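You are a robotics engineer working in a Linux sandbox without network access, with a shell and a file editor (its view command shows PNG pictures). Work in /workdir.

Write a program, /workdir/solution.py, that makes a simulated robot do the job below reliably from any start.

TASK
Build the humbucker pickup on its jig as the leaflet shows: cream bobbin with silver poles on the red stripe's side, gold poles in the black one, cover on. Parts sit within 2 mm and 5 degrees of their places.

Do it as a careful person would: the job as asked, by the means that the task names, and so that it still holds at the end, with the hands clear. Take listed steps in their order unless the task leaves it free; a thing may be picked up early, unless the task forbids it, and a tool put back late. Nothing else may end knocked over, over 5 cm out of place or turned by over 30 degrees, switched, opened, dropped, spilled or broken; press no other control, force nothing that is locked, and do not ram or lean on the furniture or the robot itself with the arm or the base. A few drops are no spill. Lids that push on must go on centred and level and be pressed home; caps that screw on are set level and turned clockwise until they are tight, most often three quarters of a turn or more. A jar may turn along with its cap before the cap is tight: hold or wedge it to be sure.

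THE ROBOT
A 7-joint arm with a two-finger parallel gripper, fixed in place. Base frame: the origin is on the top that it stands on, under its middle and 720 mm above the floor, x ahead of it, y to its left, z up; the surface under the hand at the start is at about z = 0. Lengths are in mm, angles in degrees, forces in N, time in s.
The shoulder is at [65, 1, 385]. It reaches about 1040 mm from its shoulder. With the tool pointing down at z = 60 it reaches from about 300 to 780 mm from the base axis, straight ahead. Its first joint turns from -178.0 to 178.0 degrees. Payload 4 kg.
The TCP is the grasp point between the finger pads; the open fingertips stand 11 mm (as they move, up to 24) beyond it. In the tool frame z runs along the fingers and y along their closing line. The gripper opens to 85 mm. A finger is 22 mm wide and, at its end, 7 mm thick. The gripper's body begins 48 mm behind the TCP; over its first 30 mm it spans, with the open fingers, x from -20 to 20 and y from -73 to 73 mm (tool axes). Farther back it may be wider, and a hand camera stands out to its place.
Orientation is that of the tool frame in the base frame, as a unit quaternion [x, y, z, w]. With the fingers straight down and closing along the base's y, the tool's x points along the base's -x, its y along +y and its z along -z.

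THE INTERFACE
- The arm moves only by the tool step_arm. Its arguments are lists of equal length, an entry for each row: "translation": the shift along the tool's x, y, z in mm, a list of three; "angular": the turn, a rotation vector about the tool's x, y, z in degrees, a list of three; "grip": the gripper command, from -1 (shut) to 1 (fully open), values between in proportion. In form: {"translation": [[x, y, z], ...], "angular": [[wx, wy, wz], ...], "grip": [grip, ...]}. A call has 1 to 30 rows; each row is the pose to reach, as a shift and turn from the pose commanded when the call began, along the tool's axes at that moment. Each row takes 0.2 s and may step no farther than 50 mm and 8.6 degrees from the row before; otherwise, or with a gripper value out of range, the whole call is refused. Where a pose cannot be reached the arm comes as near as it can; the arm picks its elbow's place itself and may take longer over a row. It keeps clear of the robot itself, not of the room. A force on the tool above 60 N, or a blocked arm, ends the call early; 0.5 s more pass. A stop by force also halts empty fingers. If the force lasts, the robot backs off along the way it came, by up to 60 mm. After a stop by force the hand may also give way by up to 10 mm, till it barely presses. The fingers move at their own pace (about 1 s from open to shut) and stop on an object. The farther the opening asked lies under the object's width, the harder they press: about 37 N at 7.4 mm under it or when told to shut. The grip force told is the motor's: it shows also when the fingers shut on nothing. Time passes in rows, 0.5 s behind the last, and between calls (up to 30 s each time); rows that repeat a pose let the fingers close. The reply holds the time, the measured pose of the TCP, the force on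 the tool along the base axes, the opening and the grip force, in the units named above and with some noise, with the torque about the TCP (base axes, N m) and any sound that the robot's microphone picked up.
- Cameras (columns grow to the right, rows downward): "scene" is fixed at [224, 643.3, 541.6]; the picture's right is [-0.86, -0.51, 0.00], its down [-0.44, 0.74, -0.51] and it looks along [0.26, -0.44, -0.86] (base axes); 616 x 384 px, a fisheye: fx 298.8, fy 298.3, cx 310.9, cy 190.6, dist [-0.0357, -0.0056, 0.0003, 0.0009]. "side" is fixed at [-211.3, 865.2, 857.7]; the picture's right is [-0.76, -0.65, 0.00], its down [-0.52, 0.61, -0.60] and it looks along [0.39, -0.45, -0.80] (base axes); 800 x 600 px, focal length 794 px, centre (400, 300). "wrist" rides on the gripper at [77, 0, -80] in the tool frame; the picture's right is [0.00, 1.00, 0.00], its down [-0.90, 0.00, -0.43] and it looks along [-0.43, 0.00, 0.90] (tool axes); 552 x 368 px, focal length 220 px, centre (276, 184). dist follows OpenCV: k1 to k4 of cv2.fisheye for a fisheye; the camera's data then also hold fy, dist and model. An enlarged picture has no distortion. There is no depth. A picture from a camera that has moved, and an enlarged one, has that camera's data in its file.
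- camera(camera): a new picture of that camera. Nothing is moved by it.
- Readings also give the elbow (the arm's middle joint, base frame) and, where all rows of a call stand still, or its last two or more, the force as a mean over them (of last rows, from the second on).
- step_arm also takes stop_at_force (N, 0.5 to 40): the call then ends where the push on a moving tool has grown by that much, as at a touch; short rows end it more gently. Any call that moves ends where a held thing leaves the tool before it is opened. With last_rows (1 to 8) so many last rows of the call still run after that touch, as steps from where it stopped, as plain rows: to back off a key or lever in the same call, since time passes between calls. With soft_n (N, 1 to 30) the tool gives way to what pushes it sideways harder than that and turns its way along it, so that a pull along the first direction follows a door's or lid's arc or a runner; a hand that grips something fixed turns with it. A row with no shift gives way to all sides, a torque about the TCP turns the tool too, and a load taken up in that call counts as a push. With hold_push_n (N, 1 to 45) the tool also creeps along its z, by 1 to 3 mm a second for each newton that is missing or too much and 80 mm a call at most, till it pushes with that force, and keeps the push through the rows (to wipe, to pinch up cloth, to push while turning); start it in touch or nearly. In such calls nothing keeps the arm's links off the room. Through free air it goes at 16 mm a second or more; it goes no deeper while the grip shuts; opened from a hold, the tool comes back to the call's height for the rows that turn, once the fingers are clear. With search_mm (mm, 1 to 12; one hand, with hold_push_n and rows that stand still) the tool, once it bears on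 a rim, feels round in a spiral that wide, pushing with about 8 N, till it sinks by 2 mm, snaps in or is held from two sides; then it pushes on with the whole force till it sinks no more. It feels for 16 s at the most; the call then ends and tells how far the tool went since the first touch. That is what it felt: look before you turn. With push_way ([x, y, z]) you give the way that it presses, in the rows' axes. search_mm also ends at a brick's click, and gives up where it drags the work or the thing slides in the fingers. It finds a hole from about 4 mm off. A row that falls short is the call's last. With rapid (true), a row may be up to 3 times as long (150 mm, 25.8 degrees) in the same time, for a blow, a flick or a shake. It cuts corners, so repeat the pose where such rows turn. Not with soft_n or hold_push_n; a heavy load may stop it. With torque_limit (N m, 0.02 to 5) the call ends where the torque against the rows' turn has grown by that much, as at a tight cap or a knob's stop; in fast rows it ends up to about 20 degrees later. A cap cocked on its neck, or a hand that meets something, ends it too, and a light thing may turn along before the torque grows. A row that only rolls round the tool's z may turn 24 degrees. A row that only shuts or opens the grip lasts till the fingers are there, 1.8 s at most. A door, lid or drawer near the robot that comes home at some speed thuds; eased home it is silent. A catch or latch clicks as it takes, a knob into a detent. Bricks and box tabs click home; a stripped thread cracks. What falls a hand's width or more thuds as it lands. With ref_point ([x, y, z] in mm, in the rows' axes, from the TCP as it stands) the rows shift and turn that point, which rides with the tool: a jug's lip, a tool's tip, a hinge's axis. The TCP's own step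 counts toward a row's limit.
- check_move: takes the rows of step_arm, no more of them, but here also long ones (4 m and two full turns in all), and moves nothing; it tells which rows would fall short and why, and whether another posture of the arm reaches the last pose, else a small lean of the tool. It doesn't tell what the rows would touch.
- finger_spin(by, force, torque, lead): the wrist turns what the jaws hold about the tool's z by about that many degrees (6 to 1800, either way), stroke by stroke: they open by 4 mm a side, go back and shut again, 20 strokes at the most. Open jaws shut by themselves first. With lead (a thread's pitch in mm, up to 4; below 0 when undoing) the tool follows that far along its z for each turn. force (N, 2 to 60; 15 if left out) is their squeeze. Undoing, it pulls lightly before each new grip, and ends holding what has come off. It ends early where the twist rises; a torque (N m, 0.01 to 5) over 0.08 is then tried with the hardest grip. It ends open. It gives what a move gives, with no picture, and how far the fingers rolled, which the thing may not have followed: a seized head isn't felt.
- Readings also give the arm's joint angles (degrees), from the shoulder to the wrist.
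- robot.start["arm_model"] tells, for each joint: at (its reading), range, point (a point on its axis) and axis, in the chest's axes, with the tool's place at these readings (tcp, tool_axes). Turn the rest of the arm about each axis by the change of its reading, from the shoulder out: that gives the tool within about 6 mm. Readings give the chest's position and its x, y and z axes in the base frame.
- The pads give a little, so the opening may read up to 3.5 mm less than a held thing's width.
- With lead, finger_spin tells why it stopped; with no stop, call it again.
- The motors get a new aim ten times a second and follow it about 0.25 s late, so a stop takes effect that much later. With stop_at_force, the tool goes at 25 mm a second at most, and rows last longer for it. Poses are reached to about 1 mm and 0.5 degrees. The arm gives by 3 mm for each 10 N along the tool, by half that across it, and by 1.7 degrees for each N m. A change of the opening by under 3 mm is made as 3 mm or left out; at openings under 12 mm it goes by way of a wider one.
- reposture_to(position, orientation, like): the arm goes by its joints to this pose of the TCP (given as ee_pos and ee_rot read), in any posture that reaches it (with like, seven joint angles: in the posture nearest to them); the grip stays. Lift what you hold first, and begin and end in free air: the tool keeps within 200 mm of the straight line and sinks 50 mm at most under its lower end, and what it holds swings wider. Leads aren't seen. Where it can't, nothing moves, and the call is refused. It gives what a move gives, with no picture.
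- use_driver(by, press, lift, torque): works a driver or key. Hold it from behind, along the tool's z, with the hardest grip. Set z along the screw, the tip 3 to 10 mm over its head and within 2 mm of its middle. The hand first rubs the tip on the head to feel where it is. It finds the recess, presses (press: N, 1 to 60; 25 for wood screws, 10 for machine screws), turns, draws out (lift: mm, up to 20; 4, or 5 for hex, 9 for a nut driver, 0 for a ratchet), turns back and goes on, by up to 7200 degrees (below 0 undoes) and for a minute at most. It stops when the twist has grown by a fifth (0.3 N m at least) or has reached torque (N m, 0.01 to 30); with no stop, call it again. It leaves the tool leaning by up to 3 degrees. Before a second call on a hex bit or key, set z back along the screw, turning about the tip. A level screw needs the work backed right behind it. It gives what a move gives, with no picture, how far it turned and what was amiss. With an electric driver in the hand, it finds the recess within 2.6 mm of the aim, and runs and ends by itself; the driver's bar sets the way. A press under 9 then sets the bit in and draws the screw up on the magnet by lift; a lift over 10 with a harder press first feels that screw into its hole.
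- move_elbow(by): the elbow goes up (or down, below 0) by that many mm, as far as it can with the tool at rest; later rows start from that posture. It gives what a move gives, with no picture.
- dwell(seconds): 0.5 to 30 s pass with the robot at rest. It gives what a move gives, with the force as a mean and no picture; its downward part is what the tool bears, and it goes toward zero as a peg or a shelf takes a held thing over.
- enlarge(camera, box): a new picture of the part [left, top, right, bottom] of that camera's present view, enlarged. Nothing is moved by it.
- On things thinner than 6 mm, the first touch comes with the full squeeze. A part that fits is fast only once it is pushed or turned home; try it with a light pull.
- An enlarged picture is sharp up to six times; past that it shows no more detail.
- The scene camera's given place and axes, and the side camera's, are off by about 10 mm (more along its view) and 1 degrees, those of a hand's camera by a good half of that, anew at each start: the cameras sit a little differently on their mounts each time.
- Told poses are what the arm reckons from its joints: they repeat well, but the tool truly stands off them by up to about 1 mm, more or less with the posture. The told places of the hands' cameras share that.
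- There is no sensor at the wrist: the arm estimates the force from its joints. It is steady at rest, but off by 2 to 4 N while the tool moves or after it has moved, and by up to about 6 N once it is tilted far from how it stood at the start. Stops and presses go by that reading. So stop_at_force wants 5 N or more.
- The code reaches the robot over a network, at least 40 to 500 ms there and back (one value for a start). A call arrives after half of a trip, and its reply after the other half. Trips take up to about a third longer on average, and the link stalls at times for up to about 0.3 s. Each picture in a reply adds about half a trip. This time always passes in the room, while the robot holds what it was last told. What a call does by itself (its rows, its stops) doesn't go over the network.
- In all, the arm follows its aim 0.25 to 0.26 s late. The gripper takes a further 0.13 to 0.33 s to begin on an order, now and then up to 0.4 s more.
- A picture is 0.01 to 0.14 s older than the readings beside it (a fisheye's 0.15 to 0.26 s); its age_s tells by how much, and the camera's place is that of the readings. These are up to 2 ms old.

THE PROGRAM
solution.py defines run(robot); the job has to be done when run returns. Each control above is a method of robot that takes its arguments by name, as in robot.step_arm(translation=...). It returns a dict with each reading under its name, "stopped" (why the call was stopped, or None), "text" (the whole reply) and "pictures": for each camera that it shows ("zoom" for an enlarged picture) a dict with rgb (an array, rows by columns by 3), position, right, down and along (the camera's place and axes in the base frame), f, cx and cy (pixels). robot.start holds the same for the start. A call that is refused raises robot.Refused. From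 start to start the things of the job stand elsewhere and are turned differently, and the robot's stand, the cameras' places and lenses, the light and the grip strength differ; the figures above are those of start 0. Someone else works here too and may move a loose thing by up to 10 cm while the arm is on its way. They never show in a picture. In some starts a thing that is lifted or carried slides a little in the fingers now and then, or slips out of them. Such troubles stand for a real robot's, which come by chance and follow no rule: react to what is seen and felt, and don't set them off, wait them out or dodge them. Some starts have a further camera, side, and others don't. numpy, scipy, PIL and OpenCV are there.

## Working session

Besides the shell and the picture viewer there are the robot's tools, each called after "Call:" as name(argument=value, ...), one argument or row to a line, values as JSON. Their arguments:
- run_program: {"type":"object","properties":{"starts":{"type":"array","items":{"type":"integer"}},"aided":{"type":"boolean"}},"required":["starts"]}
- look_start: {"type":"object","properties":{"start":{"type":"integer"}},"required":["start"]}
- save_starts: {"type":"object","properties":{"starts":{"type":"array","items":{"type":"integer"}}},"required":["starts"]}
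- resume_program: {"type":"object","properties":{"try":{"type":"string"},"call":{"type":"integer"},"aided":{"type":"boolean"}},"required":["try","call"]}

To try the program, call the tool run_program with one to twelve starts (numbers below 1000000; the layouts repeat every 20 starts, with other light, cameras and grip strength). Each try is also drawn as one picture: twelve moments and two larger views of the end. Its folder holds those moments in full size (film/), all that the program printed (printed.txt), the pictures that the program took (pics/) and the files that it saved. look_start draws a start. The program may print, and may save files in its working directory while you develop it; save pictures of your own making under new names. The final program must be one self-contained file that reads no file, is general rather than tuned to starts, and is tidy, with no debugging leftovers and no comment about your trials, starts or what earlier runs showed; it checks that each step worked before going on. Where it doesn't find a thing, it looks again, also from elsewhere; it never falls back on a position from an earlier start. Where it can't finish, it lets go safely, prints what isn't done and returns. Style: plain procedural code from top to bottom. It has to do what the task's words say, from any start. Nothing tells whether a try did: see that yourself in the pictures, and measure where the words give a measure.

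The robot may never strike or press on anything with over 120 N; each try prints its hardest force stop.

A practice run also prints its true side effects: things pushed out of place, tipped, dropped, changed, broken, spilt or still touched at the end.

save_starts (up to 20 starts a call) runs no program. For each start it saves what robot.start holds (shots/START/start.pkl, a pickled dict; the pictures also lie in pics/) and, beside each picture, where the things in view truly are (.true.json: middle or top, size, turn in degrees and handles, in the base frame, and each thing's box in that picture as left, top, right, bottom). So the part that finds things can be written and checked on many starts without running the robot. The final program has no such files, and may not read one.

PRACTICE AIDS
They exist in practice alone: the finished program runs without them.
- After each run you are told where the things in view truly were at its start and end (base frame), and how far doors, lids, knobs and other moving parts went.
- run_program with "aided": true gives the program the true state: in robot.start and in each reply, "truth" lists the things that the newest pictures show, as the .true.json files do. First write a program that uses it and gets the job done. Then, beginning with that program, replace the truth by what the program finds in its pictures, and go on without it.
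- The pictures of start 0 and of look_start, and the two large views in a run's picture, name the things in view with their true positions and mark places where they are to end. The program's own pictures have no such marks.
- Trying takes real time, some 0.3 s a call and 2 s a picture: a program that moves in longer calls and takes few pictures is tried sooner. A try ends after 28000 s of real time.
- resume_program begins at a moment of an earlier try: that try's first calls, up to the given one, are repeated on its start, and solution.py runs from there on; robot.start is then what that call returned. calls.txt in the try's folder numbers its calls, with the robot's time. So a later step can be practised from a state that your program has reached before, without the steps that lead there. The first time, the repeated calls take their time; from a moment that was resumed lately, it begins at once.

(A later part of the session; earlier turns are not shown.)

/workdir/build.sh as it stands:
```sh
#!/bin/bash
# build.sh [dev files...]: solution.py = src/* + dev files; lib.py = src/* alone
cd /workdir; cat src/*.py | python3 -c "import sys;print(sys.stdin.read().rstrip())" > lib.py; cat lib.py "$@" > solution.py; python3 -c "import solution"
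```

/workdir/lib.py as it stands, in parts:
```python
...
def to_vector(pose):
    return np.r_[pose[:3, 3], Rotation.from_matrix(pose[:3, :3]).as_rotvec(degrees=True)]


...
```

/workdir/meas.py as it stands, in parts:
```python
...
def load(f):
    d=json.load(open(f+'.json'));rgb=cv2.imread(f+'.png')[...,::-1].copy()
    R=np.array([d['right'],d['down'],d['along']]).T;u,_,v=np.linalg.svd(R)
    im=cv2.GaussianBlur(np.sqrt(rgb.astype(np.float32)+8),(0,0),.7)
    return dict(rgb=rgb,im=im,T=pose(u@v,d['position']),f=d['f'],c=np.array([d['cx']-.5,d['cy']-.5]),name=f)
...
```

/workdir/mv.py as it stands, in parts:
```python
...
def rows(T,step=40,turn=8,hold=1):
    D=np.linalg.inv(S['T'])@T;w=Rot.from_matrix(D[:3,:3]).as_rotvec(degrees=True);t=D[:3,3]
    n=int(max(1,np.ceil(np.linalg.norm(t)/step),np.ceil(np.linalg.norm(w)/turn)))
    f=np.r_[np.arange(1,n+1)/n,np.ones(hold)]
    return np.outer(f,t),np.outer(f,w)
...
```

```bash
cd /workdir && cat src/4_room.py src/5_motion.py
```

```text
# ---------------------------------------------------------------- what stands in the hand's way

def block(top, size, rounding=0.0):
    """An obstacle: the pose of its top face, its size, and the radius of its upright edges."""
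    return SimpleNamespace(into=inv(top @ shift(z=-size[2] / 2)), half=np.array(size) / 2, rounding=rounding)


def part_blocks(shape, pose):
    blocks = [block(pose, SIZE[shape], {"pole": POLE_RADIUS, "bobbin": 10.5}.get(shape, 2.0))]
    if shape == "plate":
        blocks.append(block(pose, (113, 10.6, 3.1), 5))
        blocks += [block(pose @ shift(x, y, 10), (3, 3, 10), 1.5)
                   for x in (-PIN_X, PIN_X) for y in (-ROW_Y, ROW_Y)]
    return blocks


def fixtures(cell):
    """The table, the board with its rack and riser, the jig and the leaflet."""
    blocks = [block(np.eye(4), (4000, 4000, 100))]
    if cell.board is not None:
        blocks += [block(cell.board @ shift(z=BOARD_TOP), (520, 200, BOARD_TOP)),
                   block(cell.board @ shift(*RACK_AT, RACK_TOP), (140.3, 75, 9)),
                   block(cell.board @ shift(*RISER_AT, RACK_TOP), (70, 26, 9)),
                   block(cell.jig @ shift(z=JIG_BASE), (150, 90, JIG_BASE - BOARD_TOP)),
                   block(cell.jig @ shift(z=JIG_TOP), (115.5, 29.3, JIG_TOP - JIG_BASE))]
        blocks += [block(cell.jig @ shift(x, 0, 38), (4, 4, 9), 2) for x in (-EAR_X, EAR_X)]
    if cell.leaflet is not None:
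        slant = LEAFLET_HEIGHT / np.cos(np.radians(LEAFLET_LEAN))
        face = cell.leaflet @ turn(x=90 - LEAFLET_LEAN) @ shift(0, slant / 2, 4)
        blocks.append(block(face, (LEAFLET_WIDTH + 16, slant + 10, 90)))
    return blocks


def obstacles(cell, without=None):
    parts = [part for part in cell.loose + cell.built if part is not without]
    return fixtures(cell) + [b for part in parts for b in part_blocks(part.shape, part.pose)]


def distances(blocks, points):
    """How far each point is from the nearest block; negative inside one."""
    nearest = np.full(points.shape[:-1], np.inf)
    for b in blocks:
        over = np.abs(apply(b.into, points)) - b.half
        x, y = over[..., 0] + b.rounding, over[..., 1] + b.rounding
        side = np.hypot(np.maximum(x, 0), np.maximum(y, 0)) + np.minimum(np.maximum(x, y), 0) - b.rounding
        gap = np.hypot(np.maximum(side, 0), np.maximum(over[..., 2], 0))
        nearest = np.minimum(nearest, gap + np.minimum(np.maximum(side, over[..., 2]), 0))
    return nearest


def box_points(low, high, spacing):
    axes = [np.linspace(a, b, int(np.ceil((b - a) / spacing)) + 1) for a, b in zip(low, high)]
    points = np.stack(np.meshgrid(*axes), axis=-1).reshape(-1, 3)
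    return points[(np.isclose(points, low) | np.isclose(points, high)).any(1)]


def hand_balls(opening, spacing=4.0):
    """The hand as balls in the tool's frame: rows of centre and radius."""
    groups = []
    for index, (low, high) in enumerate(finger_boxes(opening)):
        pad = index in (0, 3)
        groups.append((box_points(low, high, spacing if pad else 2.5 * spacing), 0 if pad else 2))
    camera = apply(shift(*CAMERA_AT) @ turn(y=-25.5), box_points((-13, -13, -26), (13, 13, 0), 13))
    groups += [(camera, 8), (box_points((40, -46, -170), (78, 46, -118), 24), 10),
               (box_points((-58, -18, -145), (-40, 18, -105), 24), 10),
               (np.array([(0, 0, z) for z in range(-330, -100, 20)]), 56)]
    return np.vstack([np.c_[points, np.full(len(points), radius)] for points, radius in groups])


def load_balls(shape, in_hand, spacing=10.0):
    length, width, height = SIZE[shape]
    length = 113 if shape == "plate" else length
    points = box_points((-length / 2, -width / 2, -height), (length / 2, width / 2, 0), spacing)
    return np.c_[apply(in_hand, points), np.zeros(len(points))]


def clearance(blocks, balls, poses):
    """The least gap between the balls and the blocks over these tool poses."""
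    poses = np.asarray(poses).reshape(-1, 4, 4)
    points = balls[:, :3] @ poses[:, :3, :3].transpose(0, 2, 1) + poses[:, None, :3, 3]
    return float((distances(blocks, points) - balls[:, 3]).min())


def floor_height(cell, points):
    """The height of the fixed surface under each of these points."""
    on_board, on_jig = apply(inv(cell.board), points)[..., :2], apply(inv(cell.jig), points)[..., :2]
    height = np.zeros(points.shape[:-1])
    for place, half, top in ((on_board, (260, 100), BOARD_TOP), (on_board - RACK_AT, (70, 37.5), RACK_TOP),
                             (on_board - RISER_AT, (35, 13), RACK_TOP), (on_jig, (75, 45), JIG_BASE),
                             (on_jig, (57.7, 14.6), JIG_TOP)):
        height[(np.abs(place) < half).all(-1)] = top
    for hole in RACK_HOLES:
        height[norm(on_board - hole, axis=-1) < 3] = RACK_FLOOR
    return height


# ---------------------------------------------------------------- moving

def note(cell, reply):
    """Keeps the readings of a reply."""
    cell.tool = shift(*reply["ee_pos"])
    cell.tool[:3, :3] = Rotation.from_quat(reply["ee_rot"]).as_matrix()
    cell.reading = reply
    return reply


def as_rows(cell, poses):
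    rows = np.array([to_vector(inv(cell.aim) @ pose) for pose in poses])
    return dict(translation=rows[:, :3].tolist(), angular=rows[:, 3:].tolist(),
                grip=[2 * cell.opening / FULL_OPENING - 1] * len(rows))


def send(cell, poses, **options):
    """Runs the poses as rows and tells why they were stopped, if they were.

    Rows count from the commanded pose, which is not told: it is carried along and averaged with
    the readings, which scatter round it."""
    for first in range(0, len(poses), 20):
        chunk = poses[first:first + 20]
        reply = note(cell, cell.robot.step_arm(**as_rows(cell, chunk), **options))
        miss = to_vector(inv(chunk[-1]) @ cell.tool)
        if reply["stopped"] or "hold_push_n" in options:
            cell.aim, cell.readings = cell.tool, 1
            return reply["stopped"]
        cell.readings += 1
        unloaded = norm(reply["force"]) < 7 and norm(miss[:3]) < 2
        cell.aim = chunk[-1] @ from_vector(miss * max(0.15, 1 / cell.readings) * unloaded)
    return None


def line_to(start, goal, step, swing=6.0):
    change = to_vector(inv(start) @ goal)
    count = int(np.ceil(max(norm(change[:3]) / step, norm(change[3:]) / swing, 1e-6)))
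    return [start @ from_vector(change * (k + 1) / count) for k in range(count)]


def glide(cell, goal, step=12.0, **options):
    """Goes straight to a pose near by."""
    return send(cell, line_to(cell.aim, goal, step) + [goal], **options)


def set_opening(cell, opening):
    cell.opening = float(np.clip(opening, 0, FULL_OPENING))
    if abs(cell.reading["grip_width"] - cell.opening) > 1:
        send(cell, [cell.aim] * 4)


def to_polar(pose):
    """Radius, bearing and height of the TCP, the tool's lean, and its yaw from straight outward."""
    x, y, z = pose[:3, 3] - [*SHOULDER[:2], 0]
    bearing = np.degrees(np.arctan2(y, x))
    local = turn(z=-bearing) @ pose
    lean = align(np.array([0.0, 0.0, -1.0]), local[:3, 2])
    return np.r_[np.hypot(x, y), bearing, z, to_vector(lean)[3:5], yaw_of(inv(lean) @ local)]


def from_polar(polar):
    radius, bearing, z, lean_x, lean_y, yaw = polar
    return (shift(*SHOULDER[:2]) @ turn(z=bearing) @ shift(radius, 0, z) @ turn(lean_x, lean_y)
            @ pointing_down((0, 0, 0), yaw))


def strain(pose, slack=0.0):
    """How awkward the pose is for the arm: 0 when easy, infinite when out of reach."""
    stretch = norm(apply(pose, (0, 0, -WRIST_TO_TCP)) - SHOULDER)
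    _, _, _, lean_x, lean_y, yaw = to_polar(pose)
    if not 262 - slack < stretch < 716 + slack or abs(yaw) > 155 + slack:
        return np.inf
    return (max(0, 290 - stretch, stretch - 690) / 30 + max(0, abs(yaw) + abs(lean_x) / 2 - 90) / 30
            + max(0, -lean_y - 30) * max(0, stretch - 600) / 3000)


def sweep(start, goal, step):
    """The poses on a way round the shoulder, on which the wrist never passes its stop."""
    a, b = to_polar(start), to_polar(goal)
    change = b - a
    length = norm([change[0], np.radians(change[1]) * max(a[0], b[0]), change[2]])
    swing = norm(change[3:5]) + abs(change[5]) + abs(change[1])
    count = int(np.ceil(max(length / step, swing / 7.5, 1e-6)))
    return [from_polar(a + change * (k + 1) / count) for k in range(count)]


def route(cell, goal, start=None, load=None):
    """The lowest free way to the goal, as rows; None if there is none."""
    start = cell.aim if start is None else start
    blocks = obstacles(cell)
    balls = hand_balls(max(cell.opening, cell.reading["grip_width"]), 8)
    balls = balls if load is None else np.vstack([balls, load])
    needed = min(9.0, clearance(blocks, balls, [start, goal]) - 0.7)
    step = 40 if load is None else 22
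    front = np.zeros(3) if cell.board is None else -cell.board[:3, 1]
    lowest = min(start[2, 3], goal[2, 3])
    for rise, pull in product((None, 0, 15, 30, 50, 80, 130, 220), (0, 60, 130)):
        if rise is None and (pull or load is not None):
            continue
        stops = [start, goal]
        if rise is not None:
            level = max(start[2, 3], goal[2, 3], lowest + rise)
            raised = [shift(z=level - end[2, 3]) @ end for end in stops]
            stops = [start, raised[0], *[shift(*front * pull) @ end for end in raised], raised[1], goal]
        legs = [(a, b) for a, b in zip(stops, stops[1:]) if not np.allclose(a, b, atol=1e-3)]
        checked = [goal] + [pose for a, b in legs for pose in sweep(a, b, 12)]
        if all(strain(pose, 12) < np.inf or norm(pose - start) < 60 for pose in checked) \
                and clearance(blocks, balls, checked) > needed:
            return [pose for a, b in legs for pose in sweep(a, b, step) + [b]] or [goal]
    return None


def arm_can(cell, poses):
    """Asks the robot whether it gets through these poses."""
    stride = int(np.ceil(len(poses) / 28))
    return "fall short" not in cell.robot.check_move(**as_rows(cell, poses[::-stride][::-1]))["text"]


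def raise_elbow(cell):
    """Brings an elbow that has swung aside back over the arm, where it leaves the wrist most room."""
    arm = apply(cell.tool, (0, 0, -WRIST_TO_TCP)) - SHOULDER
    elbow = np.array(cell.reading["elbow"]) - SHOULDER
    side = np.cross(arm, (0, 0, 1))
    if abs(elbow @ side) > 0.5 * norm(np.cross(arm, elbow)) * norm(side) / norm(arm):
        note(cell, cell.robot.move_elbow(by=150))
        cell.aim, cell.readings = cell.tool, 1


def travel(cell, goals, load=None, then=lambda goal: []):
    """Goes to the first of the goals that can be reached, and from which the poses then(goal) can."""
    raise_elbow(cell)
    for _, goal in zip(range(25), goals):
        rows = route(cell, goal, load=load)
        if rows is not None and arm_can(cell, rows + then(goal)):
            stopped = send(cell, rows)
            if stopped:
                raise Trouble(f"a move was stopped: {stopped}")
            return goal
    raise Trouble("no free way was found")


# ---------------------------------------------------------------- looking

def hand_camera(cell, tool):
    """A stand-in for the view that the hand's camera has at this tool pose."""
    return SimpleNamespace(**{**vars(cell.lens), "pose": tool @ TOLD_MOUNT @ cell.mount,
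                              "tool": tool, "opening": cell.reading["grip_width"]})


TOLD_MOUNT = shift(*CAMERA_AT) @ turn(y=-25.47) @ turn(z=90)


def snap(cell, corners):
    """A picture from the hand's camera, enlarged so that these points fill it."""
    camera = hand_camera(cell, cell.tool)
    size = np.array(camera.rgb.shape[1::-1], float)
    pixels = np.clip(to_pixels(camera, apply(inv(camera.pose), corners)) + 0.5, 0, size)
    half = size / 2 * np.clip((np.ptp(pixels, axis=0) / size).max(), 1 / 6, 1)
    middle = np.clip((pixels.min(0) + pixels.max(0)) / 2, half, size - half)
    box = np.r_[middle - half, middle + half].round(1).tolist()
    view = make_view(cell.robot.enlarge(camera="wrist", box=box)["pictures"]["zoom"], cell.mount,
                     opening=cell.reading["grip_width"])
    view.tool = view.told @ inv(TOLD_MOUNT)
    return view


def corners_of(frame, half_size):
    return apply(frame, [(x * half_size[0], y * half_size[1], 0) for x in (-1, 1) for y in (-1, 1)])


def viewpoints(cell, corners, offset, yaws):
    """Tool poses, easiest first, that show the corners from about this offset to their middle."""
    middle = corners.mean(0)
    outward = np.r_[middle[:2] - SHOULDER[:2], 0]
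    outward /= norm(outward)
    options = []
    for (rank, yaw), lean, move, farther in product(enumerate(yaws), (0, -12, 12, -24, 24),
                                                    (0, -0.2, 0.2, -0.4, 0.4), (1, 1.3, 1.7)):
        facing = turn(*np.cross(outward, (0, 0, 1)) * lean) @ pointing_down((0, 0, 0), yaw)
        back = turn(z=yaw)[:3, 0] * 0.18 * offset[2]
        tool = shift(*middle + (offset + back + outward * move * offset[2]) * farther) @ facing @ shift(*-CAMERA_AT)
        options.append((strain(tool) + rank * 0.3 + abs(lean) / 15 + abs(move) * 4 + (farther - 1) * 4, tool))
    blocks, balls = obstacles(cell), hand_balls(cell.opening, 8)
    for cost, tool in sorted(options, key=lambda option: option[0]):
        if cost < np.inf and in_sight(hand_camera(cell, tool), corners).all() \
                and clearance(blocks, balls, tool) > 12:
            yield tool


def look(cell, frame, half_size, offset, yaws):
    corners = corners_of(frame, half_size)
    travel(cell, viewpoints(cell, corners, np.array(offset, float), yaws))
    send(cell, [cell.aim])
    return snap(cell, corners)


def look_twice(cell, frame, half_size, height):
    """Two views of a level patch, from over either end of it."""
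    yaw = yaw_of(frame)
    yaws = sorted((yaw - 90, yaw + 90), key=lambda option: abs(wrap(option - yaw_of(cell.aim))))
    sides = sorted((-0.35, 0.35), key=lambda side: norm(apply(frame, (side * height, 0, 0)) - cell.aim[:3, 3]))
    return [look(cell, frame, half_size, frame[:3, 0] * side * height + (0, 0, height), yaws + [yaw, yaw + 180])
            for side in sides]
```

```bash
cd /workdir && cat src/6_station.py dev_common.py dev_survey.py lay.py mont.py
```

```text
# ---------------------------------------------------------------- the jig, the board, the leaflet

STRIPE_POINTS = segment((-35, -37.1, JIG_BASE), (35, -37.1, JIG_BASE), 9)[:, :3]


def redness(view, jig):
    colour = colour_at(view, apply(jig, STRIPE_POINTS))
    return 0.0 if colour is None else (colour[0] - 2 * colour[1] + colour[2]) / (colour.sum() + 20)


def jig_candidates(view, frame, half_size, step):
    """Scores and poses of jig-like rectangles with a red stripe, the best first."""
    grid = plan_grid(frame, half_size, step, JIG_BASE)
    field = edge_field(view, grid)[0]
    field = cv2.GaussianBlur(field.real, (0, 0), 0.8) + 1j * cv2.GaussianBlur(field.imag, (0, 0), 0.8)
    score, yaws = match(field, np.vstack([JIG_RIM, JIG_STRIPE[::2], JIG_PLATFORM]), step, range(0, 360, 4))
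    found = []
    for index in peaks(score, 8 / step, 0.15, 15):
        jig = shift(*grid[index][:2]) @ turn(z=yaw_of(frame) + yaws[index])
        red = max(redness(view, jig @ shift(y=y)) for y in (-4, 0, 4))
        if red > 0.15:
            found.append((score[index] + min(red, 0.35), jig))
    return sorted(found, key=lambda candidate: -candidate[0])


def jig_guesses(cell):
    """Where the jig may be: from the first pictures, then from the hand's camera all round."""
    found = [candidate for picture in cell.robot.start["pictures"].values()
             for candidate in jig_candidates(make_view(picture), shift(250), (550, 750), 2.5)[:2]]
    for _, jig in sorted(found, key=lambda candidate: -candidate[0])[:3]:
        yield jig
    bearing = to_polar(cell.aim)[1]
    for target in sorted(range(-120, 121, 40), key=lambda option: abs(option - bearing)):
        try:
            travel(cell, [from_polar((420, target, 340, 0, 0, 0))])
        except Trouble:
            continue
        frame = shift(*cell.aim[:2, 3]) @ turn(z=target)
        view = snap(cell, corners_of(frame, (250, 400)))
        for _, jig in jig_candidates(view, frame, (330, 450), 2.0)[:1]:
            yield jig


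def find_leaflet(view, board):
    """The pose of the middle of the leaflet's front foot: the edge where wood turns to paper."""
    paper = np.log(view.rgb[..., 2] + 25)
    best = 0.0, board @ shift(0, 140)
    for yaw in np.arange(-20, 20.1, 0.5):
        frame = board @ shift(0, 180) @ turn(z=yaw)
        grid = plan_grid(frame, (400, 70), 2.0, 0.0)
        plan, seen = plan_view(view, paper, grid)
        step = np.clip(plan[3:, :, 0] - plan[:-3, :, 0], 0, 0.4) * seen[3:] * seen[:-3]
        score = cv2.blur(step, (LEAFLET_WIDTH // 2, 2), borderType=cv2.BORDER_CONSTANT)
        row, column = np.unravel_index(score.argmax(), score.shape)
        if score[row, column] > max(best[0], 0.15):
            best = score[row, column], shift(*grid[row + 1, column]) @ turn(z=yaw_of(frame))
    return best[1]


def calibrate(cell, views):
    """Finds the camera's true seat on the hand, and the jig, from views all round the jig."""
    spread = (6, 6, 6, 0.6, 0.6, 0.6, 10, 10, 3)
    results = []
    for depth in (0, -7, 7):
        mount = cell.mount @ shift(z=depth)

        def placement(change, view):
            jig = cell.jig @ shift(*change[6:8]) @ turn(z=change[8])
            return inv(view.told @ mount @ from_vector(change)) @ jig

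        change = solve("bare jig", views, placement, spread, (9, 7, 5, 4, 3, 2, 1.5, 1, 0.7, 0.7))
        mount, jig = mount @ from_vector(change), cell.jig @ shift(*change[6:8]) @ turn(z=change[8])
        for view in views:
            view.pose = view.told @ mount
        results.append((support("bare jig", jig, views), mount, jig))
    quality, mount, jig = max(results, key=lambda result: result[0])
    if quality < 0.5:
        raise Trouble("the views of the jig do not agree")
    cell.mount, cell.jig = mount, jig
    for view in views:
        view.pose = view.told @ mount


def feel_height(cell):
    """Touches the jig's platform, to tell how far the fingertips are from what the camera sees."""
    set_opening(cell, 0)
    point = apply(cell.jig, (0, 0, JIG_TOP + tip_reach(0)))
    above = travel(cell, [pointing_down(point + (0, 0, 14), to_polar(cell.jig)[1])])
    stopped = glide(cell, shift(z=-22) @ above, 1.2, stop_at_force=5)
    touch = cell.tool[2, 3]
    glide(cell, shift(z=20) @ above)
    if not stopped:
        raise Trouble("the jig was not felt")
    return touch - point[2]


def find_station(cell):
    """Finds the jig, the board and the leaflet, and calibrates the hand's camera on the jig."""
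    set_opening(cell, FULL_OPENING)
    if cell.aim[2, 3] < 320:
        glide(cell, shift(z=320 - cell.aim[2, 3]) @ cell.aim, 30)
    for guess in jig_guesses(cell):
        try:
            yaw = yaw_of(guess)
            overview = look(cell, guess @ shift(0, 45), (300, 165), guess[:3, 1] * 10 + (0, 0, 400),
                            (yaw - 90, yaw + 90))
            seen = jig_candidates(overview, guess, (150, 120), 1.5)
            if not seen or seen[0][0] < 0.6:
                continue
            cell.jig = seen[0][1]
            cell.board = cell.jig @ shift(*np.negative(JIG_AT))
            cell.leaflet = find_leaflet(overview, cell.board)
            bearing = to_polar(cell.jig)[1]
            side = np.sign(to_polar(cell.aim)[5])
            views = [look(cell, cell.jig @ shift(z=JIG_BASE), (90, 60), (0, 0, 185),
                          [bearing + side * (yaw + more) for more in (0, -20, 20)]) for yaw in (120, 40, -40, -120)]
            calibrate(cell, views + [overview])
            cell.board = fit("board", cell.jig @ shift(*np.negative(JIG_AT)), [overview],
                             (10, 10, 0, 0, 0, 3), (8, 5, 3, 2, 1.5))[0]
            cell.leaflet = find_leaflet(overview, cell.board)
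            return
        except Trouble:
            cell.jig = cell.board = cell.leaflet = None
            glide(cell, shift(z=max(0, 320 - cell.aim[2, 3])) @ cell.aim, 30)
    raise Trouble("the jig was not found")


def new_cell(robot):
    """All that is known of the workplace."""
    cell = SimpleNamespace(robot=robot, opening=FULL_OPENING, readings=1, mount=np.eye(4),
                           lens=make_view(robot.start["pictures"]["wrist"]),
                           jig=None, board=None, leaflet=None, loose=[], built=[], held=None)
    note(cell, robot.start)
    cell.aim = cell.tool
    return cell



# ================================================================ dev hooks
import pickle, time, traceback
np.set_printoptions(precision=2, suppress=True, linewidth=200)
def log(*a):
    with open('log.txt', 'a') as f: print(*a, file=f)
def P(pose): return f"{pose[:3,3].round(1)} yaw {yaw_of(pose):.1f} tilt {tilt_of(pose):.1f}"
def pack(view):
    return dict(rgb=view.rgb.astype(np.uint8), told=view.told, pose=view.pose, tool=view.tool, opening=view.opening, focal=view.focal, centre=view.centre)
_send = send
def send(cell, poses, **options):
    s = _send(cell, poses, **options); r = cell.reading
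    log(f"   send n{len(poses)} t{r['clock']} {P(poses[-1])} err {(cell.tool[:3,3]-poses[-1][:3,3]).round(1)} F{r['force']} w{r['grip_width']} q{[round(a) for a in r['joint angles']]}", options or '', s or '')
    return s
_arm_can = arm_can
def arm_can(cell, poses):
    stride = int(np.ceil(len(poses) / 28))
    t = cell.robot.check_move(**as_rows(cell, poses[::-stride][::-1]))["text"]
    if 'fall short' in t: log('   CHECK', P(poses[-1]), t[:260])
    return 'fall short' not in t
def run(robot):
    cell = new_cell(robot); out = dict(views=[]); t0 = time.process_time()
    global snap, calibrate
    _snap = snap; shots = []
    def snap(cell, corners):
        v = _snap(cell, corners); shots.append(v); log('   snap', to_vector(inv(cell.tool) @ v.tool), v.focal[0]); return v
    try:
        find_station(cell)
        log('station', P(cell.jig), P(inv(cell.jig) @ cell.board), P(inv(cell.jig) @ cell.leaflet), 'mount', to_vector(cell.mount), 'cpu', time.process_time() - t0, 'support', [round(support('bare jig', cell.jig, [v]), 2) for v in shots])
        out['calib'] = [pack(v) for v in shots]
        log('height', feel_height(cell))
        set_opening(cell, 85)
        for x, y in ((205, -115), (0, -115), (-205, -115), (-205, 65), (0, 65), (205, 65)):
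            frame = cell.board @ shift(x, y, 15)
            out['views'].append((frame, (112, 98), [pack(v) for v in look_twice(cell, frame, (112, 98), 250)]))
            for t in cell.reading.get('truth', []): out.setdefault('truth', {})[(t['name'], str(t.get('centre')))] = t
    except Exception:
        log(traceback.format_exc())
    out.update(jig=cell.jig, board=cell.board, leaflet=cell.leaflet, mount=cell.mount)
    pickle.dump(out, open('out.pkl', 'wb'))
import pickle,json,numpy as np
for s in range(20):
    d=pickle.load(open(f'shots/{s}/start.pkl','rb'))
    th={}
    for c in d['pictures']:
        for t in json.load(open(f'shots/{s}/pics/000_{c}.true.json'))['things']:
            th[(t['name'],tuple(t['centre']))]=t
    J=[t for t in th.values() if 'jig' in t['name']]
    print('---',s,d['ee_pos'],len(d['pictures']),'scene',d['pictures']['scene']['position'],'jig',[(j['centre'],j['yaw']) for j in J])
    if not J: continue
    J=J[0];a=np.radians(J['yaw']);R=np.array([[np.cos(a),np.sin(a),0],[-np.sin(a),np.cos(a),0],[0,0,1]]);o=np.array(J['centre'][:2]+[0])
    out=[]
    for k,t in sorted(th.items()):
        if 'jig' in t['name'] or 'board' in t['name']: continue
        n=t['name'].replace('wound ','').replace(' pole piece','').replace('pickup ','').replace('black cover','cov').replace('brass baseplate','base').replace(' bobbin','')
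        p=R@(np.array(t['centre'])-o)
        ex={k:v for k,v in t.items() if k not in('name','centre','size','yaw','tilt','foot_top_z','box')}
        out.append(f"{n} {p[0]:.0f},{p[1]:.0f},{p[2]:.0f}"+(f" y{(t['yaw']-J['yaw']+180)%360-180:.0f}" if 'yaw' in t and 'pole' not in t['name'] else '')+(f" T{t['tilt']}" if t.get('tilt') else '')+(str(ex) if ex else ''))
    print('  '+' | '.join(out)); print('   robot at',(R@-o).round())
import sys
from PIL import Image, ImageDraw
def mont(out,files,cols,w=None,label=True):
    ims=[Image.open(f).convert('RGB') for f in files]
    if w: ims=[im.resize((w,int(im.height*w/im.width)),Image.LANCZOS) for im in ims]
    W=max(i.width for i in ims);H=max(i.height for i in ims)
    M=Image.new('RGB',(W*cols,H*((len(ims)+cols-1)//cols)))
    for i,im in enumerate(ims):
        if label: ImageDraw.Draw(im).text((2,2),files[i].split('/')[-1][:-4],fill=(0,255,0))
        M.paste(im,((i%cols)*W,(i//cols)*H))
    M.save(out)
if __name__=='__main__':
    mont(sys.argv[1],sys.argv[4:],int(sys.argv[2]),int(sys.argv[3]))
```

```bash
cd /workdir && python3 lay.py | grep -A2 -E '^--- (5|6|7|8|9|12|15|18|19) ' | cut -c1-520; ls runs; cat runs/008_start13/log.txt | head -12 | cut -c1-260
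```

```text
--- 5 [45.0, 457.2, 297.6] 3 scene [ 407.1 -637.3  710.8] jig [([180.0, 470.0, 24.0], -90.0)]
  cov -140,91,17 y6 | base 165,-50,25 y0 | gold -197,-116,5 T90 | gold -125,-115,5 T90 | gold -21,-86,19 | gold -217,19,19 | silver -233,-158,10 | silver 43,-66,19 | silver -133,6,19 | silver -252,61,19 | black 117,123,11 y4 T31 | cream 225,26,16 y-8
   robot at [ 470. -180.    0.]
--- 6 [265.7, -424.0, 274.5] 3 scene [228.  646.6 702.2] jig [([470.0, -180.0, 24.0], 180.0)]
  cov -146,115,16 y9 T15 | blue flannel 421,150,17{'corners': [[32.0, -452.0, 12.0], [122.0, -421.0, 16.0], [105.0, -231.0, 3.0], [-47.0, -353.0, 7.0]], 'top_z': 50.0, 'own_corners': [[122.0, -300.0, 1.0], [22.0, -256.0, 2.0], [-47.0, -353.0, 7.0], [129.0, -404.0, 3.0]], 'lies_open': 0.3} | base 165,-50,25 y0 | gold 65,-81,19 | gold -86,-71,19 | gold -170,-84,19 | gold -255,89,19 | leaflet -0,260,133 y0 | silver -54,-84,19 | silver -106,5,19 | silver -229,-63,23 | silver -234,61,19 | black 162,95,16 y147 | cream 16
   robot at [ 470. -180.    0.]
--- 7 [-19.6, 479.0, 300.2] 3 scene [ 407.1 -492.4  703.6] jig [([230.0, 470.0, 24.0], -90.0)]
  cov -175,65,17 y0 | base 165,-50,25 y0 | gold 139,-138,10 | gold -127,-101,10 | gold -107,16,19 | gold -134,21,19 | silver 74,-123,10 | silver -222,-112,5 T90 | silver -95,-72,19 | silver -215,8,19 | black -47,106,16 y174 | cream 258,73,16 y-105
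   robot at [ 470. -230.    0.]
--- 8 [293.9, 321.9, 343.6] 3 scene [  50.4 -487.4  706.3] jig [([460.0, 134.0, 24.0], -135.0)]
  cov -170,88,17 y-87 | base 165,-50,25 y0 | gold -14,-82,19 | gold -86,-103,10 | gold -93,16,19 | gold -190,8,19 | silver 146,-115,10 | silver -131,-107,10 | silver -233,-120,10 | silver -249,64,19 | black 168,117,14 y31 T15 | cream 165,15,16 y0
   robot at [ 420. -231.    0.]
--- 9 [356.7, 410.1, 331.3] 3 scene [ 396.1 -639.1  544.8] jig [([230.0, 420.0, 24.0], -90.0)]
  cov -224,89,17 y123 | base 165,-50,25 y0 | gold 116,-111,10 | gold 79,-109,10 | gold -191,6,19 | gold -139,47,19 | leaflet 52,258,133 y-1 | silver 71,-139,10 | silver 155,-116,10 | silver -218,-110,10 | silver -193,-21,23 | black 223,119,13 y-167 T21 | cream 205,19,16 y-175
   robot at [ 420. -230.    0.]
--
--- 12 [497.9, -54.3, 301.6] 3 scene [401.1 635.  553.6] jig [([424.0, 240.0, 24.0], -135.0)]
  cov -129,97,17 y-20 | blue flannel 420,150,17{'corners': [[307.0, -261.0, 12.0], [349.0, -176.0, 16.0], [202.0, -54.0, 3.0], [181.0, -247.0, 7.0]], 'top_z': 50.0, 'own_corners': [[264.0, -91.0, 1.0], [161.0, -131.0, 2.0], [181.0, -247.0, 7.0], [342.0, -159.0, 3.0]], 'lies_open': 0.3} | base 165,-50,25 y0 | gold 107,-109,10 | gold -85,-100,10 | gold -194,-64,23 | gold -235,136,5 T90 | leaflet 35,268,133 y4 | silver 78,-159,10 | silver 11,-71,19 | silver -230,-63,23 | silver -147,27,19 | black 201,81,16 y30 | cream
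   robot at [ 470. -130.    0.]
--
--- 15 [-175.6, -425.0, 308.8] 3 scene [  49.6 -492.4  701.5] jig [([99.0, -424.0, 24.0], 135.0)]
  cov -66,98,17 y159 | blue flannel 421,151,17{'corners': [[-403.0, -307.0, 12.0], [-317.0, -348.0, 16.0], [-196.0, -202.0, 3.0], [-389.0, -181.0, 7.0]], 'top_z': 50.0, 'own_corners': [[-232.0, -264.0, 1.0], [-272.0, -161.0, 2.0], [-389.0, -181.0, 7.0], [-300.0, -342.0, 3.0]], 'lies_open': 0.3} | base 165,-50,25 y0 | gold 69,-114,10 | gold 89,-161,10 | gold -275,70,5 T90 | gold -229,-21,23 | leaflet 15,267,133 y4 | silver 117,-5,19 | silver 52,-85,19 | silver -203,-98,9 T126 | silver -217,-124,10 | black 189,59,16 
   robot at [ 370. -230.    0.]
--
--- 18 [121.6, 443.4, 323.0] 3 scene [392.8 638.1 548.8] jig [([230.0, 470.0, 24.0], -90.0)]
  cov -115,100,17 y92 | base 165,-50,25 y0 | gold 84,-162,10 | gold -9,-101,5 T90 | gold -229,-21,23 | gold -121,29,19 | leaflet 15,260,133 y0 | silver 115,-116,10 | silver 40,-78,19 | silver -229,-63,23 | silver -150,14,19 | black 150,88,16 y87 | cream 240,75,16 y-65
   robot at [ 470. -230.    0.]
--- 19 [112.9, -531.9, 261.4] 3 scene [406.  490.2 704.7] jig [([134.0, -389.0, 24.0], 135.0)]
  cov 38,109,17 y25 | base 165,-50,25 y0 | gold 76,-137,10 | gold -165,49,19 | gold -68,-100,10 | gold -256,52,19 | leaflet 26,271,133 y-2 | silver 71,-102,5 T90 | silver -33,-108,10 | silver -196,5,19 | silver -233,-161,10 | black 208,113,15 y28 T19 | cream 165,15,16 y0
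   robot at [ 370. -180.    0.]
002_start0
003_start0
004_start0
005_start0
006_start0
007_start0
008_start13
008_start19
008_start5
   send n2 t1.0 [ 491.2 -234.   320. ] yaw -179.9 tilt 0.1 err [-0.2  0.1  0.9] F[-1.5, 0.7, 0.7] w85.2 q[-12, 30, 27, 86, -14, 68, -139]  
   CHECK [482.5 -17.5 320. ] yaw 90.0 tilt 0.0 would fall short: row 13, 14, 15, 16, 17, 18, 19 (row 13: joint 6, 7 at its end (1 is at the shoulder); short by 4.0 mm and 100.0 degrees; another posture of the arm reaches the last pose)
   CHECK [402.6 -13.2 320. ] yaw 90.0 tilt 0.0 would fall short: row 13, 14, 15, 16, 17, 18, 19 (row 13: joint 6, 7 at its end (1 is at the shoulder); short by 4.0 mm and 90.0 degrees; another posture of the arm reaches the last pose)
   CHECK [562.4 -21.8 320. ] yaw 90.0 tilt 0.0 would fall short: row 13, 14, 15, 16, 17, 18, 19 (row 13: joint 6, 7 at its end (1 is at the shoulder); short by 5.0 mm and 109.0 degrees; another posture of the arm reaches the last pose)
   send n14 t7.6 [482.5 -26.1 440. ] yaw -90.0 tilt 0.0 err [0.4 0.  0.1] F[-0.4, 0.6, -0.3] w85.2 q[1, 15, 6, 82, -2, 83, -84]  
   send n1 t8.3 [482.6 -26.1 440. ] yaw -89.9 tilt 0.1 err [ 0.3 -0.2 -0. ] F[-0.4, 0.7, -0.3] w85.2 q[1, 15, 6, 82, -2, 83, -84]  
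   snap [-0.21  0.33  0.4  -0.14  0.08 -0.02] 397.7
   send n9 t11.3 [478.7 -25.  124.2] yaw -109.1 tilt 12.0 err [-0.5  0.1 -0.5] F[-0.7, -0.1, 0.7] w85.2 q[1, 45, 8, 99, -8, 49, -98]  
   send n1 t12.1 [478.6 -25.  124.1] yaw -109.1 tilt 12.1 err [-0.4  0.1  0.1] F[-0.9, 0.0, 0.5] w85.2 q[1, 45, 8, 99, -8, 49, -98]  
   snap [ 0.19  0.17  0.53 -0.13  0.06 -0.09] 361.1
   send n12 t15.2 [489.  -41.8 125.2] yaw -49.3 tilt 0.0 err [-0.5  0.1  0.1] F[-0.5, 1.1, 0.0] w85.2 q[-11, 41, -7, 109, 9, 31, -52]  
   send n1 t16.0 [488.9 -41.8 125.2] yaw -49.3 tilt 0.0 err [-0.5  0.2 -0. ] F[-0.4, 1.2, 0.0] w85.2 q[-11, 41, -7, 109, 9, 31, -52]  
```

View /workdir/start0/pics/000_side.png

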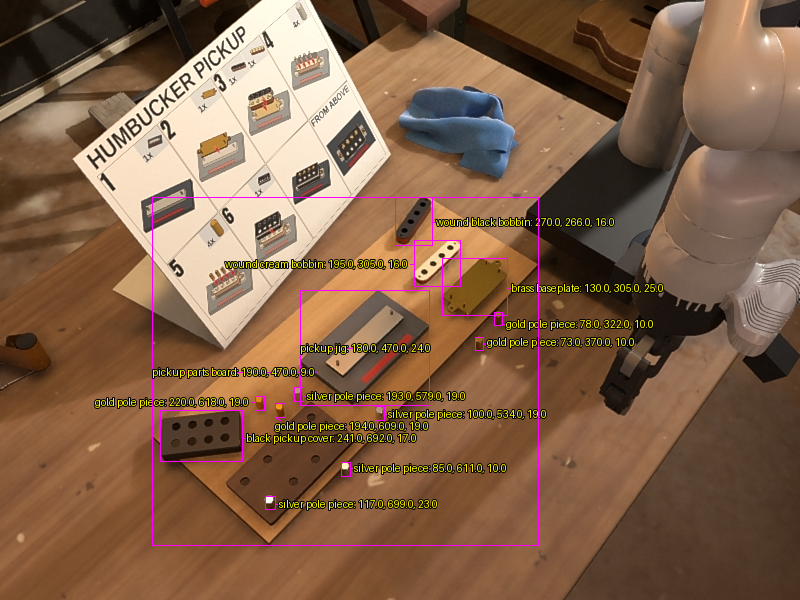

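```bash
cd /workdir && python3 - <<'E'
import re
p='src/5_motion.py'; s=open(p).read()
s=s.replace('''    rows = np.array([to_vector(inv(cell.aim) @ pose) for pose in poses])
''','''    rows = np.array([to_vector(inv(cell.aim) @ pose) for pose in poses])
    for before, row in zip(rows, rows[1:]):
        if norm(row[3:] - before[3:]) > 180:
            row[3:] *= 1 - 360 / max(norm(row[3:]), 1e-6)
''')
open(p,'w').write(s)
E
./build.sh dev_common.py dev_survey.py; python3 - <<'E'
import pickle,numpy as np
from PIL import Image
d=pickle.load(open('/workdir/runs/008_start5/out.pkl','rb'))
ims=[v['rgb'] for f,h,vs in d['views'] for v in vs]
M=np.vstack([np.hstack(ims[i:i+2]) for i in (4,6,10)])
Image.fromarray(M).save('/workdir/pics/sv5.png')
for k,t in d['truth'].items(): print(t)
E
```

```text
{'name': 'brass baseplate', 'centre': [130.0, 305.0, 25.0], 'size': [113.0, 46.0, 13.0], 'yaw': -90.0, 'tilt': 0, 'foot_top_z': [18.0, 31.0]}
{'name': 'wound cream bobbin', 'centre': [206.0, 245.0, 16.0], 'size': [86.0, 21.0, 14.0], 'yaw': -98.0, 'tilt': 0, 'foot_top_z': [9.0, 23.0]}
{'name': 'wound black bobbin', 'centre': [303.0, 353.0, 11.0], 'size': [86.0, 21.0, 14.0], 'yaw': -86.0, 'tilt': 31, 'foot_top_z': [0.0, 23.0]}
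{'name': 'silver pole piece', 'centre': [22.0, 703.0, 10.0], 'size': [10.0, 10.0, 19.0], 'yaw': -174.0, 'tilt': 0, 'foot_top_z': [0.0, 19.0]}
{'name': 'silver pole piece', 'centre': [241.0, 722.0, 19.0], 'size': [10.0, 10.0, 19.0], 'yaw': -139.0, 'tilt': 0, 'foot_top_z': [9.0, 28.0]}
{'name': 'silver pole piece', 'centre': [186.0, 603.0, 19.0], 'size': [10.0, 10.0, 19.0], 'yaw': -26.0, 'tilt': 0, 'foot_top_z': [9.0, 28.0]}
{'name': 'silver pole piece', 'centre': [114.0, 427.0, 19.0], 'size': [10.0, 10.0, 19.0], 'yaw': -41.0, 'tilt': 0, 'foot_top_z': [9.0, 28.0]}
{'name': 'gold pole piece', 'centre': [199.0, 687.0, 19.0], 'size': [10.0, 10.0, 19.0], 'yaw': 35.0, 'tilt': 0, 'foot_top_z': [9.0, 28.0]}
{'name': 'gold pole piece', 'centre': [64.0, 667.0, 5.0], 'size': [10.0, 10.0, 19.0], 'yaw': 87.0, 'tilt': 90, 'foot_top_z': [-1.0, 10.0]}
{'name': 'gold pole piece', 'centre': [65.0, 595.0, 5.0], 'size': [10.0, 10.0, 19.0], 'yaw': 91.0, 'tilt': 90, 'foot_top_z': [-1.0, 10.0]}
{'name': 'gold pole piece', 'centre': [94.0, 491.0, 19.0], 'size': [10.0, 10.0, 19.0], 'yaw': 43.0, 'tilt': 0, 'foot_top_z': [9.0, 28.0]}
{'name': 'black pickup cover', 'centre': [271.0, 610.0, 17.0], 'size': [91.0, 48.0, 16.0], 'yaw': -84.0, 'tilt': 0, 'foot_top_z': [9.0, 25.0]}
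{'name': 'pickup jig', 'centre': [180.0, 470.0, 24.0], 'size': [150.0, 90.0, 29.0], 'yaw': -90.0, 'tilt': 0, 'foot_top_z': [9.0, 38.0]}
{'name': 'pickup parts board', 'centre': [190.0, 470.0, 9.0], 'size': [520.0, 200.0, 18.0], 'yaw': -90.0, 'tilt': 0, 'foot_top_z': [0.0, 18.0]}
{'name': 'blue flannel', 'centre': [330.0, 49.0, 17.0], 'corners': [[452.0, 32.0, 12.0], [421.0, 122.0, 16.0], [231.0, 105.0, 3.0], [353.0, -47.0, 7.0]], 'top_z': 50.0, 'own_corners': [[300.0, 122.0, 1.0], [256.0, 22.0, 2.0], [353.0, -47.0, 7.0], [404.0, 129.0, 3.0]], 'lies_open': 0.3}
{'name': 'pickup leaflet', 'centre': [450.0, 491.0, 133.0], 'size': [420.0, 193.0, 265.0], 'yaw': -92.0, 'tilt': 0, 'foot_top_z': [0.0, 265.0]}
{'name': 'red tape gun', 'centre': [531.0, 896.0, 29.0], 'size': [307.0, 125.0, 58.0], 'yaw': -90.0, 'tilt': 0, 'foot_top_z': [0.0, 58.0], 'handles': [[513.0, 990.0, 29.0]]}
```

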